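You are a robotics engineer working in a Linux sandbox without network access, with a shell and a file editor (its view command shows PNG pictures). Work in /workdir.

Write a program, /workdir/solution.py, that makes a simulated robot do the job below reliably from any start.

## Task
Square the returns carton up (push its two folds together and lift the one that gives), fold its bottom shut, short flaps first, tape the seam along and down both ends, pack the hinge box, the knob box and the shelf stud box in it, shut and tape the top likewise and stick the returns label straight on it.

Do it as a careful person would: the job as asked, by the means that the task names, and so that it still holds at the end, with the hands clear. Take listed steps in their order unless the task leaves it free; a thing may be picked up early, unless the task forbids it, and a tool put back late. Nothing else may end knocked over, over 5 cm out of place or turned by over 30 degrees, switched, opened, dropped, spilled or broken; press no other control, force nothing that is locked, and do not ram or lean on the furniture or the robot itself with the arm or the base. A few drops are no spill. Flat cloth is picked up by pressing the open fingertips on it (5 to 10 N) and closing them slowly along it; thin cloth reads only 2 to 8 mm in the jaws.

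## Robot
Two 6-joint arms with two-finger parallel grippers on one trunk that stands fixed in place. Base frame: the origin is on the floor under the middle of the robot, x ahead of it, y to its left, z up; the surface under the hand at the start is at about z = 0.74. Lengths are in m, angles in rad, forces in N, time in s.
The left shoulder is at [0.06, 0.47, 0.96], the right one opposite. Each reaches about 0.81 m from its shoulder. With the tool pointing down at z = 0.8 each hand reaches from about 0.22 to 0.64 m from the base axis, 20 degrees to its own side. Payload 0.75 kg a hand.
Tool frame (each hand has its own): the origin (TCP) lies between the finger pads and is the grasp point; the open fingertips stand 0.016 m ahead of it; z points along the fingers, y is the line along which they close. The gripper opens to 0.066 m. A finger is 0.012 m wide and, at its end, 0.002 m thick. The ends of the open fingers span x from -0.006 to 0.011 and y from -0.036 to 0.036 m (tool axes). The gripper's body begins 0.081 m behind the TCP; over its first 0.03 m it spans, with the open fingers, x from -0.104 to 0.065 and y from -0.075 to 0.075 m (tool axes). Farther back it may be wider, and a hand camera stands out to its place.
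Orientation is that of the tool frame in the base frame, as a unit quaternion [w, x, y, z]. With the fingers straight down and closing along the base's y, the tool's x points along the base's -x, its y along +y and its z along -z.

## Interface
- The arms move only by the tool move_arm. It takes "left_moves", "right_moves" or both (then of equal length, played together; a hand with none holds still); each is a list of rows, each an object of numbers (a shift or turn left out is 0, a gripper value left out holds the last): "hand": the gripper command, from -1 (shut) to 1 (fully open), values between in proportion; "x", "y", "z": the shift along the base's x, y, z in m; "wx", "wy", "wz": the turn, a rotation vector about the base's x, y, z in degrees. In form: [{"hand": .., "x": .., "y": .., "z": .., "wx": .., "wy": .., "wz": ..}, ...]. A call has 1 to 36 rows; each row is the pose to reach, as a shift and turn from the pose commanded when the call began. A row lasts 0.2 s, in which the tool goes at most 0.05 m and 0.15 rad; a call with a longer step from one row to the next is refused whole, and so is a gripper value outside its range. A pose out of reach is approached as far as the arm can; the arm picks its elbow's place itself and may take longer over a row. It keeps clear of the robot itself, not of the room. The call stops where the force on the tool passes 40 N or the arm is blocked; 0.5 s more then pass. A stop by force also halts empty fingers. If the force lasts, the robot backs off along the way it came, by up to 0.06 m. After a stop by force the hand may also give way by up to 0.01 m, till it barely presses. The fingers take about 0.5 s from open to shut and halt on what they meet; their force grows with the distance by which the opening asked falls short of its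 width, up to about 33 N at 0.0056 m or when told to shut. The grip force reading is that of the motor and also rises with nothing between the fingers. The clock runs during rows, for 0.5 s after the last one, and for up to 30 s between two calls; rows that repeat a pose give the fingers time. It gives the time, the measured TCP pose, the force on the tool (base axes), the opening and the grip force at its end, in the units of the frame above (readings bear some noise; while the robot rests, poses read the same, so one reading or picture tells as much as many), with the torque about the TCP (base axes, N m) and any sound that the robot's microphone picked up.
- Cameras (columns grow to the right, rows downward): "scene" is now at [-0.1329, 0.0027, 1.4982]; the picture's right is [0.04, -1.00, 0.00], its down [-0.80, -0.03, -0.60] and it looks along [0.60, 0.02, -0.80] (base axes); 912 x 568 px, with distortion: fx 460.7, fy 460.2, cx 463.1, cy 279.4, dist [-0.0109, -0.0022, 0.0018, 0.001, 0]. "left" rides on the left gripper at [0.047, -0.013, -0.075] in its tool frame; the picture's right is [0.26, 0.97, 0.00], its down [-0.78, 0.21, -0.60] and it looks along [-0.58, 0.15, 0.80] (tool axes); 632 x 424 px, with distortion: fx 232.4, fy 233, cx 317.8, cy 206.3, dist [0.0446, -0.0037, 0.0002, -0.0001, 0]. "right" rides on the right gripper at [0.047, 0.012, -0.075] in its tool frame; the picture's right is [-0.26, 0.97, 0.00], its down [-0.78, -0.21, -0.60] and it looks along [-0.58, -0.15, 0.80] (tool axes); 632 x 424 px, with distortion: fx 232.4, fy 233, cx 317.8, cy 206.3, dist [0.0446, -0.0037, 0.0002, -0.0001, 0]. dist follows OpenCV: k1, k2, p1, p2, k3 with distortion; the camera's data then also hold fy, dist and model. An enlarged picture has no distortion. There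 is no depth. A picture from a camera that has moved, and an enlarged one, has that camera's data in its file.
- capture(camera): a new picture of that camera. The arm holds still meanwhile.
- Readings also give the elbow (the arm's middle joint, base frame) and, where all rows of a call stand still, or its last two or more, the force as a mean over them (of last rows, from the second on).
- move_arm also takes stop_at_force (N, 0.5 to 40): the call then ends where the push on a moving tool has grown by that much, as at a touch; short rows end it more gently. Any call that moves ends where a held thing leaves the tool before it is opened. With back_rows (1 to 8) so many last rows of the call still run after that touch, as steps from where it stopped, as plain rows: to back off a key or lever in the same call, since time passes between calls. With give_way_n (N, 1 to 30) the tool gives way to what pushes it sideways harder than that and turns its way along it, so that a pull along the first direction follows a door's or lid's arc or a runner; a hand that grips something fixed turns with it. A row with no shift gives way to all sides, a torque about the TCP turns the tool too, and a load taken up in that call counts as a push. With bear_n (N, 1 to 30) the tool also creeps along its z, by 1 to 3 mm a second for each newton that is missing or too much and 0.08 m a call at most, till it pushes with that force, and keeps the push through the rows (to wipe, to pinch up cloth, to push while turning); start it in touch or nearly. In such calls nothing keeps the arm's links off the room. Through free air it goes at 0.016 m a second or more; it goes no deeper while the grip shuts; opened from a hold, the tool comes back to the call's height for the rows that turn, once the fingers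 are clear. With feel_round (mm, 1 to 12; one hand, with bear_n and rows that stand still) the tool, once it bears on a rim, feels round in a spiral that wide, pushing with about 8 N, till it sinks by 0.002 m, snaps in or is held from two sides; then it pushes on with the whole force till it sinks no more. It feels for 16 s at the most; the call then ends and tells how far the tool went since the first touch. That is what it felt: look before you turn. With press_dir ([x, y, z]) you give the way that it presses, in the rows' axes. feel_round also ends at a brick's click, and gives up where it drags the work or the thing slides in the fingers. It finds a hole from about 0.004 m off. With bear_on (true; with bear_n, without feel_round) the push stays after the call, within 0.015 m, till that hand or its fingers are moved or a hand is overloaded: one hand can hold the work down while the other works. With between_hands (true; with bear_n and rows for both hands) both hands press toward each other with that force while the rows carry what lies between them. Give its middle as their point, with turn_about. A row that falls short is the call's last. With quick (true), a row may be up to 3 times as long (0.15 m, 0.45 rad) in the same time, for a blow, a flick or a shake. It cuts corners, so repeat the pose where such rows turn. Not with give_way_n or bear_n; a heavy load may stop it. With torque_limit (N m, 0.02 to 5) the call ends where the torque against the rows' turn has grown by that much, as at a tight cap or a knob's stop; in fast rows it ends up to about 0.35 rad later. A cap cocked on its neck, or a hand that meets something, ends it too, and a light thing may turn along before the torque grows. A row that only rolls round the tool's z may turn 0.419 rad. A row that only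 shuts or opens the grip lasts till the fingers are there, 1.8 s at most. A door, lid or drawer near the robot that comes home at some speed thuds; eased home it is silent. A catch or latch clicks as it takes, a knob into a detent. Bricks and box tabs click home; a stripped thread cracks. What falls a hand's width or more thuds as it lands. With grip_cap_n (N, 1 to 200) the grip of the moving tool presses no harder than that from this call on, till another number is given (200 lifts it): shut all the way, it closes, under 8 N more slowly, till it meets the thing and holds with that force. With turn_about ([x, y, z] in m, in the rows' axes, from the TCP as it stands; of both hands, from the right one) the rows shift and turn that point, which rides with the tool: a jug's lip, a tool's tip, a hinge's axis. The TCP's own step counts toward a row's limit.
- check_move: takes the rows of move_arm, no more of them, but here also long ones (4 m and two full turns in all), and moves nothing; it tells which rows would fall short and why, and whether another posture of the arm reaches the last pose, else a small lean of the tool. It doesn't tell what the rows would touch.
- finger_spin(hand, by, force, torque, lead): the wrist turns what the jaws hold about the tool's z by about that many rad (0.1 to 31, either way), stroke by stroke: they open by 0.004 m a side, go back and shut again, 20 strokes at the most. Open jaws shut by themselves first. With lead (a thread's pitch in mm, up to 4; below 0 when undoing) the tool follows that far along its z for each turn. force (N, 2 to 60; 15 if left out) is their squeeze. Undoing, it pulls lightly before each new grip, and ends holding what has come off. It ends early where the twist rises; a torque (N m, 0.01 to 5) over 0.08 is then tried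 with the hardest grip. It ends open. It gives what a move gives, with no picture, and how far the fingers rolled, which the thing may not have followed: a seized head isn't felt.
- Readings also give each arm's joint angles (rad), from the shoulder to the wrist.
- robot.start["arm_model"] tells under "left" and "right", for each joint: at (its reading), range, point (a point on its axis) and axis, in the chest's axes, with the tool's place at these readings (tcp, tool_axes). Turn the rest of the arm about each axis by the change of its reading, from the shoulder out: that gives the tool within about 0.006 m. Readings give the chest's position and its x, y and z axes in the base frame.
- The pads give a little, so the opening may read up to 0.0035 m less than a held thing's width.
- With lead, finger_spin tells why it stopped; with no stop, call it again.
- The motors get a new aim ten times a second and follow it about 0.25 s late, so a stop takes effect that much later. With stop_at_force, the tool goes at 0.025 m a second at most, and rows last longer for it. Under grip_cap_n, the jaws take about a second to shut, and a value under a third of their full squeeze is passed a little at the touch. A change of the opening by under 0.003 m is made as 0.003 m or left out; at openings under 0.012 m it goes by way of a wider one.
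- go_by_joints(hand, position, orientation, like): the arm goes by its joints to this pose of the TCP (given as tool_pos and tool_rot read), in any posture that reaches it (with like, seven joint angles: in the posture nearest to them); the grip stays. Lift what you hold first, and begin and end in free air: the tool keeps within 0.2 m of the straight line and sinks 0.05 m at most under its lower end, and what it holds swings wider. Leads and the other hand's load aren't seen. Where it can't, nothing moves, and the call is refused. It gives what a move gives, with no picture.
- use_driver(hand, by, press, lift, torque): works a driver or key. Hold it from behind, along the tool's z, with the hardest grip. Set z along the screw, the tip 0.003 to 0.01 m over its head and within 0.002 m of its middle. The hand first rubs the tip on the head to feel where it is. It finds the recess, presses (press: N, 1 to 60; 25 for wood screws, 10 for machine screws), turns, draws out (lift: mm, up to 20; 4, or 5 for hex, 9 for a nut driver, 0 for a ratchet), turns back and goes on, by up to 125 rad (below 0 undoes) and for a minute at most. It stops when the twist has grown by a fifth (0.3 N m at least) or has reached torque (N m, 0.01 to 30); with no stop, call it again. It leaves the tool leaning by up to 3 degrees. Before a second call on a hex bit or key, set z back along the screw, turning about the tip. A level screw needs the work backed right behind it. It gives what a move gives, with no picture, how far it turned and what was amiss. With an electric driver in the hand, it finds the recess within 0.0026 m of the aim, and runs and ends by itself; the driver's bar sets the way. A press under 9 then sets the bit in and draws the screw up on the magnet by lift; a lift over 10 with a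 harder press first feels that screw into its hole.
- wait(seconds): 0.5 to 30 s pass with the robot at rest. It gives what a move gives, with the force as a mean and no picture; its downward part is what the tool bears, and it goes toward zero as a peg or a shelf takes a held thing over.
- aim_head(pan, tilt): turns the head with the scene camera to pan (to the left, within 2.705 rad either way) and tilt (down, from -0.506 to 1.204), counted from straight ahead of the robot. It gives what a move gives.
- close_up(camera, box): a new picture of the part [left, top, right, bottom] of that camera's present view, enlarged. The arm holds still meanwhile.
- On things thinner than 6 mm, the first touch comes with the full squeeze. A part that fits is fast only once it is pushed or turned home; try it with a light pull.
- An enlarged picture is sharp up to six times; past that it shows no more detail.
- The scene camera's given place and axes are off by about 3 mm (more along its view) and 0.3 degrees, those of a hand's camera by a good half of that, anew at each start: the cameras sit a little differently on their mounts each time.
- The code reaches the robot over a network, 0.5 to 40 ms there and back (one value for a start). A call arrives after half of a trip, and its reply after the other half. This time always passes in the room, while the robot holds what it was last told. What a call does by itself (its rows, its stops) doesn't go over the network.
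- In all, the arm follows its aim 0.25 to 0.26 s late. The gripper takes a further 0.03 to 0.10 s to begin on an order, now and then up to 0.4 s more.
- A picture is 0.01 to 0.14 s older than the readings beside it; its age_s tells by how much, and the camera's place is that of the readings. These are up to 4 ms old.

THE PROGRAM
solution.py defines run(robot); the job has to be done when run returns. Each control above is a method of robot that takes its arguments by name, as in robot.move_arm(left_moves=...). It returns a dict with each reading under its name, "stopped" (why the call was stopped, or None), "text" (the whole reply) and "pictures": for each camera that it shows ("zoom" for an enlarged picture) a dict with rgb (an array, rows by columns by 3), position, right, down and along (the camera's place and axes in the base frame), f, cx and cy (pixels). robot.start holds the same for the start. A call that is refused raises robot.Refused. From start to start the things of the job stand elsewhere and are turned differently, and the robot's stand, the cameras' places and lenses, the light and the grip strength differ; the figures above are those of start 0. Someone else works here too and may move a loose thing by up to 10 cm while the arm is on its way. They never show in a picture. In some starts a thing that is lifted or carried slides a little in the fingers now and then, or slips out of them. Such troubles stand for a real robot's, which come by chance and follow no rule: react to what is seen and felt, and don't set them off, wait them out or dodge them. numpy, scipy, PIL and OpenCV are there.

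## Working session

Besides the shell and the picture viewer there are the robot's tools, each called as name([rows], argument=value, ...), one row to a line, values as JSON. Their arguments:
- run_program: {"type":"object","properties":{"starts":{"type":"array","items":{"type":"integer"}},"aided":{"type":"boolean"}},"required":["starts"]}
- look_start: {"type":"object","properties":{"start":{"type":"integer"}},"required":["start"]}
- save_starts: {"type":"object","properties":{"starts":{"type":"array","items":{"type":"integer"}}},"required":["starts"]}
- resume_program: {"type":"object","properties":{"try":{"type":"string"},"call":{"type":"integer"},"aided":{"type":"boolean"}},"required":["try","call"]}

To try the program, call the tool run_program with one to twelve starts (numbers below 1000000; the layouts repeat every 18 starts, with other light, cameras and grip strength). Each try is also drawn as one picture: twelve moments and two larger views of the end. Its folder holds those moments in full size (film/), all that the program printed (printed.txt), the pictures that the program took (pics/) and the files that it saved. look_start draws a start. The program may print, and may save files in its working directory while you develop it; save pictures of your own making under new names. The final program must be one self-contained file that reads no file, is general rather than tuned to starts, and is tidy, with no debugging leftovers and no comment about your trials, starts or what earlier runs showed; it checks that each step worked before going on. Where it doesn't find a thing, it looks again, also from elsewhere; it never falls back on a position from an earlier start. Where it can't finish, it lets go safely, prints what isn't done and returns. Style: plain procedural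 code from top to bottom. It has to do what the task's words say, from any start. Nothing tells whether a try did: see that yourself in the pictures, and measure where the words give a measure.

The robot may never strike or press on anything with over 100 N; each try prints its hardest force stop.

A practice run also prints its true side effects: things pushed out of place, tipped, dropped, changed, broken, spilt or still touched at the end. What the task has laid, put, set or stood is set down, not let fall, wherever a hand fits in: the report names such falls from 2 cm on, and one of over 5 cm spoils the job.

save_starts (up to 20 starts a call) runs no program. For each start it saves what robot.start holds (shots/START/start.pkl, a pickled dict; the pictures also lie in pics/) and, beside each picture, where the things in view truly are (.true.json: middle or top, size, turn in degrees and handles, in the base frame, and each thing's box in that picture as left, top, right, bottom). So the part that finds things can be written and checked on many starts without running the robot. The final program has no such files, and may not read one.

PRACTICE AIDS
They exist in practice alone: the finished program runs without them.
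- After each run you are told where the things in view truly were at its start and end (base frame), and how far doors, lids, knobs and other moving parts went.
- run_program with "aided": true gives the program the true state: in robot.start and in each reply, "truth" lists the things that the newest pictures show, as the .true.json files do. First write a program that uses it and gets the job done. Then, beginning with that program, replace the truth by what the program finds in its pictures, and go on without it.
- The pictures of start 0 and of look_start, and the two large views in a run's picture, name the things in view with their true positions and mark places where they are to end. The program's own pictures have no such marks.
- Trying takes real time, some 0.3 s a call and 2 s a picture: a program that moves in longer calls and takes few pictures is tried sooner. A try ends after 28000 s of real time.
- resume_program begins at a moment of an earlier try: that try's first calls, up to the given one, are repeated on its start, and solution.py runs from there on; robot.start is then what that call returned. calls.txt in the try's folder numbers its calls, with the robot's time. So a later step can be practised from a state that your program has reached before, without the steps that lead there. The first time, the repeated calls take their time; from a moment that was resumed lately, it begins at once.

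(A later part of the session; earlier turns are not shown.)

```bash
cd /workdir && cat src/a_base.py
```

```text
"""Squares up, packs, tapes and labels a returns carton with two arms.

Lengths are in metres and angles in degrees, joint angles in radians. A pose is
(TCP position, tool axes as columns, gripper command or None). For the carton,
u runs along its seam and n points to the left of u. A step that cannot go on
raises RuntimeError; run() then lets go and prints what is left undone.
"""
import cv2
import numpy as np
from scipy.optimize import least_squares, minimize
from scipy.spatial.transform import Rotation

X, Y, Z = np.eye(3)
FLAT = np.array([1.0, 1.0, 0.0])
HANDS = ('left', 'right')
SIDE = {'left': 1, 'right': -1}
TABLE = 0.74

# The arm: upper arm, forearm, wrist to TCP, and the bend in the upper arm.
UPPER, FORE, TOOL, BEND = 0.3059, 0.3, 0.2, 0.1974
REACH = 0.601
TIP = np.array([0.0, 0.0, 0.016])
TIP_EDGE = np.array([0.011, 0.0, 0.016])
FINGERTIP = np.array([0.001, 0.0338, 0.015])
FINGER_END = np.array([(s * x, y, z) for s in (1, -1) for x, y, z in (
    (0.003, 0.033, 0.016), (0.003, 0.0348, 0.016), (0.0145, 0.033, -0.02), (0.0145, 0.0465, -0.02))])
GRIPPER = np.array(
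    [(x, s * y, z) for s in (1, -1) for x, y, z in (
        (0.03, 0.075, -0.081), (-0.03, 0.075, -0.081), (0.03, 0.075, -0.105), (-0.03, 0.075, -0.105),
        (0, 0.075, -0.081), (0.065, 0.025, -0.075), (-0.104, 0.022, -0.081), (-0.12, 0.022, -0.14), (-0.065, 0.022, -0.1),
        (0.04, 0.04, -0.16), (0.04, 0.04, -0.23), (-0.04, 0.04, -0.23))])
FINGERS = np.array(
    [(x, s * y, z) for s in (1, -1) for x, y, z in (
        (0.002, 0.003, 0.016), (0.002, 0.013, -0.02), (0.025, 0.018, -0.055), (-0.025, 0.018, -0.055))])

# The robot, its last readings, the commanded poses and all that has been seen.
S = {}


# ---------------------------------------------------------------- geometry

def vec(*values):
    return np.array(values, float)


def unit(v):
    return np.asarray(v, float) / np.linalg.norm(v)


def sin(degrees):
    return np.sin(np.radians(degrees))


def cos(degrees):
    return np.cos(np.radians(degrees))


def heading(degrees):
    return vec(cos(degrees), sin(degrees), 0)


def bearing(v):
    return np.degrees(np.arctan2(v[1], v[0]))


def wrap(degrees, period=360):
    return (degrees + period / 2) % period - period / 2


def turn(axis, degrees):
    return Rotation.from_rotvec(unit(axis) * np.radians(degrees)).as_matrix()


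def turn_between(a, b):
    """Rotation vector (radians) that takes axes a to axes b."""
    return Rotation.from_matrix(b @ a.T).as_rotvec()


def part_turn(a, b, share):
    return Rotation.from_rotvec(turn_between(a, b) * share).as_matrix() @ a


def at_height(p, z):
    return vec(p[0], p[1], z)


def axes(z, x):
    """Tool axes with the fingers along z and the tool's x as near to x as can be."""
    z = unit(z)
    x = unit(x - z * (x @ z))
    return np.column_stack([x, np.cross(z, x), z])


def leaning(way, lean):
    """Fingers down, tipped by lean toward the level direction way, closing across it."""
    return axes(way * sin(lean) - Z * cos(lean), -way * cos(lean) - Z * sin(lean))


def tip_at(point, R, grip=None, spot=TIP):
    """The pose that puts a spot of the tool on a point."""
    return point - R @ spot, R, grip


def shifted(pose, by):
    return pose[0] + by, pose[1], pose[2]


def gripping(pose, grip):
    return pose[0], pose[1], grip


def jaws(width):
    """Gripper command for an opening."""
    return float(np.clip(width / 0.033 - 1, -1, 1))


# ------------------------------------------------- kinematics and clearance

def shoulder(hand):
    return vec(0.06, 0.47 * SIDE[hand], 0.96)


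def joints(hand, P, R):
    """Azimuth, the slopes of upper arm and forearm and the three wrist angles; and the wrist's distance."""
    wrist = P - TOOL * R[..., 2] - shoulder(hand)
    reach = np.linalg.norm(wrist, axis=-1)
    d = np.clip(reach, 0.05, UPPER + FORE - 1e-4)
    azimuth = np.arctan2(wrist[..., 1], wrist[..., 0])
    slope = np.arctan2(np.hypot(wrist[..., 0], wrist[..., 1]), wrist[..., 2])
    upper = slope - np.arccos((UPPER ** 2 + d * d - FORE ** 2) / (2 * UPPER * d))
    fore = slope + np.arccos((FORE ** 2 + d * d - UPPER ** 2) / (2 * FORE * d))
    base = Rotation.from_euler('ZY', np.stack([azimuth, fore], -1).reshape(-1, 2)).as_matrix()
    M = np.swapaxes(base.reshape(azimuth.shape + (3, 3)), -1, -2) @ R
    return np.stack([azimuth, upper, fore, np.arctan2(M[..., 1, 2], M[..., 0, 2]),
                     np.arccos(np.clip(M[..., 2, 2], -1, 1)), np.arctan2(M[..., 2, 1], -M[..., 2, 0])], -1), reach


def tool_poses(hand, q):
    R = (Rotation.from_euler('ZY', q[:, [0, 2]]) * Rotation.from_euler('ZYZ', q[:, 3:])).as_matrix()
    out = UPPER * np.sin(q[:, 1]) + FORE * np.sin(q[:, 2])
    up = UPPER * np.cos(q[:, 1]) + FORE * np.cos(q[:, 2])
    return shoulder(hand) + np.stack([out * np.cos(q[:, 0]), out * np.sin(q[:, 0]), up], -1) + TOOL * R[..., 2], R


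def block(centre, yaw, length, width, top):
    """An obstacle that stands on the table."""
    return vec(centre[0], centre[1], yaw, length / 2, width / 2, top)


def distance(points, blocks):
    """Distance of each point from the nearest block, below zero inside."""
    nearest = np.full(points.shape[:-1], 1.0)
    for x, y, yaw, a, b, top in blocks:
        dx, dy = points[..., 0] - x, points[..., 1] - y
        gaps = np.stack([np.abs(dx * cos(yaw) + dy * sin(yaw)) - a,
                         np.abs(dy * cos(yaw) - dx * sin(yaw)) - b, points[..., 2] - top])
        nearest = np.minimum(nearest, np.sqrt((np.maximum(gaps, 0) ** 2).sum(0)) + np.minimum(gaps.max(0), 0))
    return nearest


def clearance(points, blocks, shifts):
    """Least distance of the points from the blocks, up to 0.04, for each level shift of them all."""
    least = np.full(len(shifts), 0.04)
    for one in blocks:
        low = points[points[:, 2] < one[5] + 0.04]
        if len(low) and len(shifts):
            least = np.minimum(least, distance(low + shifts[:, None], [one]).min(1))
    return least


def obstacles(*but):
    return [b for name, blocks in S['blocks'].items() if name not in but for b in blocks]


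def hand_points(poses, load=()):
    """Points on the gripper, and on what it holds, for each pose."""
    clouds = []
    for p, R, grip in poses:
        fingers = FINGERS + np.sign(FINGERS) * Y * 0.0165 * (1 + (1 if grip is None else grip))
        clouds.append(p + np.vstack([GRIPPER, fingers, np.reshape(load, (-1, 3))]) @ R.T)
    return np.array(clouds)


def ease(hand, poses, blocks=(), shifts=np.zeros((1, 3)), load=()):
    """Least margin of the poses to the arm's limits and to the blocks, for each shift of them all."""
    P = np.array([pose[0] for pose in poses]) + shifts[:, None]
    q, reach = joints(hand, P, np.array([pose[1] for pose in poses]))
    margin = np.min([REACH - reach, reach - 0.2, 0.15 * (3.0 - np.abs(q[..., 3])),
                     0.15 * (3.0 - np.abs(q[..., 5])), 0.15 * (2.17 - q[..., 4]), 0.15 * (q[..., 4] - 0.15),
                     0.15 * (1.21 + BEND - q[..., 1])], axis=(0, 2))
    hopeful = margin > -0.02
    points = hand_points(poses, load).reshape(-1, 3)
    margin[hopeful] = np.minimum(margin[hopeful], clearance(points, blocks, shifts[hopeful]))
    return margin


def easiest(hand, ways, blocks, enough=0.02):
    """The margin of the way, a list of poses, that suits the arm best, and its number; earlier ones go first."""
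    margins = [min(ease(hand, way, blocks)[0], enough) for way in ways]
    return max(margins), int(np.argmax(margins))


# ------------------------------------------------------------------ motion

def require(condition, trouble):
    if not condition:
        raise RuntimeError(trouble)


def call(control, **arguments):
    robot = S['robot']
    try:
        reply = getattr(robot, control)(**arguments)
    except robot.Refused as refusal:
        raise RuntimeError('the robot refused %s: %s' % (control, refusal))
    if 'left_tool_pos' in reply:
        S['reading'] = reply
    return reply


def as_read(hand):
    w, x, y, z = S['reading'][hand + '_tool_rot']
    return vec(*S['reading'][hand + '_tool_pos']), Rotation.from_quat([x, y, z, w]).as_matrix(), None


def offset(hand, pose, sign=1):
    """Where the hand truly is when its motors read this pose; with sign -1, what they read when it is there."""
    q = joints(hand, *pose[:2])[0]
    P, R = tool_poses(hand, np.array([q, q + sign * S['joint offsets'][hand]]))
    return pose[0] + P[1] - P[0], R[1], pose[2]


def measured(hand):
    return offset(hand, as_read(hand))


def opening(hand):
    return S['reading'][hand + '_opening']


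def force(hand):
    return vec(*S['reading'][hand + '_contact_force'])


def untrimmed(hand):
    (p, R), (dp, dR) = S['command'][hand], S['trim'][hand]
    return p - dp, dR.T @ R, None


def aim(hand, by=(0, 0, 0), grip=None):
    """The pose that the hand was last sent to, shifted by some."""
    p, R, _ = offset(hand, untrimmed(hand))
    return p + by, R, grip


def lag(hand):
    """How far the working point, the TCP or the tape gun's roller, is held back from its command."""
    spot = roller_in_hand() if S['busy'][hand] == 'tape gun' else np.zeros(3)
    (p, R), (at, has, _) = S['command'][hand], as_read(hand)
    return p - at + (R - has) @ spot


def within_reach(hand, p, R):
    wrist = p - TOOL * R[:, 2] - shoulder(hand)
    return p - wrist * max(1 - (REACH - 0.004) / np.linalg.norm(wrist), 0)


def take_stock(hands, fell_short):
    """After a stop the command is the measured pose; after a row that fell short it has to be set so."""
    for hand in hands:
        S['command'][hand], S['trim'][hand] = as_read(hand)[:2], (np.zeros(3), np.eye(3))
        if fell_short:
            try:
                call('go_by_joints', hand=hand, position=list(S['reading'][hand + '_tool_pos']),
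                     orientation=list(S['reading'][hand + '_tool_rot']), like=list(S['reading'][hand + '_joint angles']))
            except RuntimeError as refusal:
                print(refusal)


def drive(ways, speed=0.2, spin=40, **options):
    """Takes the hands through poses, as their motors read them, straight and in step. False if they stopped short."""
    rows = {hand: [] for hand in ways}
    last = {hand: S['command'][hand] for hand in ways}
    for i in range(max(map(len, ways.values()))):
        goals = {}
        for hand, way in ways.items():
            p, R, grip = way[min(i, len(way) - 1)]
            R = S['trim'][hand][1] @ R
            goals[hand] = within_reach(hand, p + S['trim'][hand][0], R), R, grip
        steps = max(1, int(np.ceil(5 * max(
            max(np.linalg.norm(p - last[hand][0]) / speed,
                np.degrees(np.linalg.norm(turn_between(last[hand][1], R))) / spin)
            for hand, (p, R, _) in goals.items()) - 1e-6)))
        for hand, (p, R, grip) in goals.items():
            p0, R0 = last[hand]
            rows[hand] += [(p0 + (p - p0) * k / steps, part_turn(R0, R, k / steps), grip) for k in range(1, steps + 1)]
            last[hand] = p, R
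    for first in range(0, max(map(len, rows.values())), 36):
        arguments = {}
        for hand in ways:
            p0, R0 = S['command'][hand]
            arguments[hand + '_moves'] = [
                dict(zip(('x', 'y', 'z', 'wx', 'wy', 'wz'), np.r_[p - p0, np.degrees(turn_between(R0, R))].tolist()),
                     **({} if grip is None else {'hand': float(grip)}))
                for p, R, grip in rows[hand][first:first + 36]]
        reply = call('move_arm', **arguments, **options)
        S['stopped'] = reply['stopped']
        if reply['stopped'] or 'short by' in reply['text']:
            take_stock(HANDS if reply['stopped'] else ways, not reply['stopped'])
            return False
        for hand in ways:
            S['command'][hand] = rows[hand][first:first + 36][-1][:2]
    return True


def move(left=None, right=None, **options):
    """Takes each hand to a pose or through a list of them."""
    return drive({hand: [offset(hand, pose, -1) for pose in (way if isinstance(way, list) else [way])]
                  for hand, way in zip(HANDS, (left, right)) if way}, **options)


def move_both(pairs, **options):
    return move([pair[0] for pair in pairs], [pair[1] for pair in pairs], **options)


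def nudge(hands, by, **options):
    return move(**{hand: aim(hand, by) for hand in hands}, **options)


def grip(hands, command, squeeze=200):
    return move(**{hand: [aim(hand, grip=command)] * 5 for hand in hands}, grip_cap_n=squeeze)


def retrim(hand, dp, dR=np.eye(3)):
    """Adds to the offset that the hand's later poses get, and gives the pose to send it to anew."""
    goal = aim(hand)
    S['trim'][hand] = S['trim'][hand][0] + dp, dR @ S['trim'][hand][1]
    return goal


def settle(hands):
    """Trims the command until the soft arm reads where it was sent."""
    for _ in range(2):
        goals = {}
        for hand in hands:
            (p, R, _), (at, has, _) = aim(hand), measured(hand)
            if np.linalg.norm(p - at) > 0.003 or np.linalg.norm(turn_between(has, R)) > 0.03:
                goals[hand] = retrim(hand, np.clip(p - at, -0.035, 0.035), R @ has.T)
        if not goals:
            return
        move(**goals)


def ease_off():
    """Drops what made up for a load; what stays makes up for the arms' own weight."""
    for hand in HANDS:
        S['trim'][hand] = Z * 0.008, S['trim'][hand][1]


def bear_through(pairs, most):
    """Takes both hands through their poses under a load, making up for their give. False if that passes most."""
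    for pair in pairs:
        if not move_both([pair], speed=0.06) or max(np.linalg.norm(lag(hand)) for hand in HANDS) > most:
            return False
        for hand in HANDS:
            retrim(hand, 0.7 * (aim(hand)[0] - measured(hand)[0]))
    return True


def lower(hand, pose):
    """Feels its way down to a pose, making up for the arm's drift. False if something holds the hand up."""
    for _ in range(16):
        miss = pose[0] - measured(hand)[0]
        if miss[2] > -0.002 or lag(hand)[2] < -0.015 or force(hand)[2] > 18:
            break
        move(**{hand: (aim(hand)[0] + miss * FLAT * 0.7 + Z * max(miss[2], -0.009), pose[1], None)}, speed=0.05)
    retrim(hand, aim(hand)[0] - measured(hand)[0])
    return miss[2] > -0.009


def posture(hand, pose, bent_back=False):
    """Joint angles for a pose, with the wrist bent the usual way or back."""
    q = joints(hand, *pose[:2])[0]
    return np.r_[q[:3], q[3] - np.pi * np.sign(q[3]), -q[4], q[5] - np.pi * np.sign(q[5])] if bent_back else q


def swing(hand, a, b):
    """Poses, a row apart, from one posture to another with all joints turning evenly."""
    P, R = tool_poses(hand, np.linspace(a, b, 101))
    turns = Rotation.from_matrix(R[1:] @ np.swapaxes(R[:-1], 1, 2)).magnitude()
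    rows = np.cumsum(np.r_[0, np.maximum(np.linalg.norm(np.diff(P, axis=0), axis=1) / 0.045, turns / 0.14)])
    shares = np.interp(np.linspace(0, rows[-1], int(rows[-1]) + 2)[1:], rows, np.linspace(0, 1, 101))
    return [(p, R, None) for p, R in zip(*tool_poses(hand, a + np.outer(shares, b - a)))]


def raised(hand, pose, by):
    """The pose lifted, and drawn in toward the shoulder as far as the reach demands."""
    wrist = pose[0] + Z * by - TOOL * pose[1][:, 2] - shoulder(hand)
    excess = np.hypot(*wrist[:2]) - np.sqrt(max((REACH - 0.005) ** 2 - wrist[2] ** 2, 0.04))
    return shifted(pose, Z * by - unit(wrist * FLAT) * max(excess, 0)) if by else pose


def route(hand, goal):
    """A way to the goal over all obstacles: back and up as far as needed, across and down."""
    start, load, bent_back = untrimmed(hand), S['load'][hand], S['reading'][hand + '_joint angles'][5] < 0
    blocks = obstacles() + [block(X, 0, 4, 4, TABLE)]
    room = lambda clouds: distance(clouds, blocks).min(1)
    thirds = lambda rows: np.concatenate([rows[:-1] + np.diff(rows, axis=0) * k / 3 for k in (1, 2, 3)])
    lifts = ((0, 0), (0.05, 0), (0.04, 0.04), (0.1, 0), (0.1, 0.04), (0.17, 0), (0.16, 0.04), (0.25, 0))
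    best = None
    for ends in sorted(((a, b) for a in lifts for b in lifts), key=np.sum):
        over = [raised(hand, shifted(pose, -back * pose[1][:, 2]), up) for pose, (up, back) in zip((start, goal), ends)]
        stations = [posture(hand, start, bent_back), posture(hand, over[0], bent_back),
                    posture(hand, over[1]), posture(hand, goal)]
        way = [start] + [pose for a, b in zip(stations, stations[1:]) if (a != b).any() for pose in swing(hand, a, b)] + [goal]
        places = thirds(np.array([pose[0] for pose in way]))
        wanted = [room(hand_points([pose], load)) - 0.004 + 0.25 * np.linalg.norm((places - pose[0]) * FLAT, axis=1)
                  for pose in (start, goal)]
        trailing = np.clip(places[:, 2] - max(start[0][2], goal[0][2]), 0, 0.015)[:, None, None] * Z
        lack = np.maximum(np.minimum(np.minimum(*wanted), 0.03) - room(thirds(hand_points(way, load)) - trailing), 0)
        fault = np.linalg.norm(lack) - 3 * min(ease(hand, over)[0] + 0.02, 0)
        if best is None or fault < best[0] - 0.002:
            best = fault, way
        if fault < 0.002:
            break
    return [gripping(pose, goal[2]) for pose in best[1][1:]]


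def travel(left=None, right=None, exact=True):
    """Brings the hands to poses in free air; where an arm falls short of a row, it goes on from there."""
    goals = {hand: goal for hand, goal in zip(HANDS, (left, right)) if goal}
    for _ in range(3):
        for hand in goals:
            S['trim'][hand] = Z * (GUN_SAG if S['busy'][hand] == 'tape gun' else 0), np.eye(3)
        if drive({hand: route(hand, offset(hand, goal, -1)) for hand, goal in goals.items()}, 0.24, 42):
            return settle(goals if exact else [])
        require(not S['stopped'], 'an arm was stopped on its way')
    require(all(np.linalg.norm(measured(hand)[0] - goal[0]) < 0.025 for hand, goal in goals.items()), 'an arm falls short')


def rest_pose(hand):
    out = heading(35 * SIDE[hand])
    return at_height(shoulder(hand) + out * 0.27, 1.03), leaning(out, 0), 1


def stand_clear(hands=HANDS):
    if hands:
        travel(**{hand: rest_pose(hand) for hand in hands}, exact=False)


def press(hands, depth, most=0.08):
    """Lowers the hands from free air until each has stalled and is held back by depth. False if one meets nothing.

    An arm at rest may stick for the first 0.02 of its command, so that much is not taken for a touch.
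    """
    held, step = {hand: -0.02 for hand in hands}, max(depth / 2, 0.004)
    for _ in range(int(most / step) + 1):
        steps = {hand: np.clip(depth - held[hand], 0.003, step) for hand in hands
                 if (held[hand] < depth - 0.001 or lag(hand)[2] > -depth / 2) and force(hand)[2] < 22}
        if not steps:
            return True
        before = {hand: lag(hand)[2] for hand in steps}
        if not move(**{hand: aim(hand, -Z * steps[hand]) for hand in steps}, speed=0.05):
            break
        for hand in steps:
            grown = before[hand] - lag(hand)[2]
            held[hand] = held[hand] + grown if grown > steps[hand] * 0.45 or held[hand] > 0.006 else 0
    return False


def pinch_between(way, depth):
    """Brings the hands together, the right one along way, until what is between them holds them back by depth."""
    held = 0
    for _ in range(8):
        before = (lag('right') - lag('left')) @ way
        move(aim('left', -way * 0.003), aim('right', way * 0.003), speed=0.05)
        grown = (lag('right') - lag('left')) @ way - before
        held = held + grown if grown > 0.0036 or held > 0.005 else 0
        if held > depth:
            return


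def start_up(robot):
    S.update(robot=robot, reading=robot.start, load={hand: () for hand in HANDS},
             busy={hand: None for hand in HANDS})
    S['gun in hand'], S['gun astray'], S['flaps'] = GUN_AS_TAKEN, False, (0, 0)
    S['eye offsets'], S['joint offsets'] = np.zeros(6), {hand: np.zeros(6) for hand in HANDS}
    S['command'] = {hand: as_read(hand)[:2] for hand in HANDS}
    S['trim'] = {hand: (np.zeros(3), np.eye(3)) for hand in HANDS}
    S['blocks'] = {'robot': [block((-0.1, 0), 0, 0.57, 1.4, 0.83)]
                   + [block(shoulder(hand), 0, 0.14, 0.14, 1.0) for hand in HANDS]}
```

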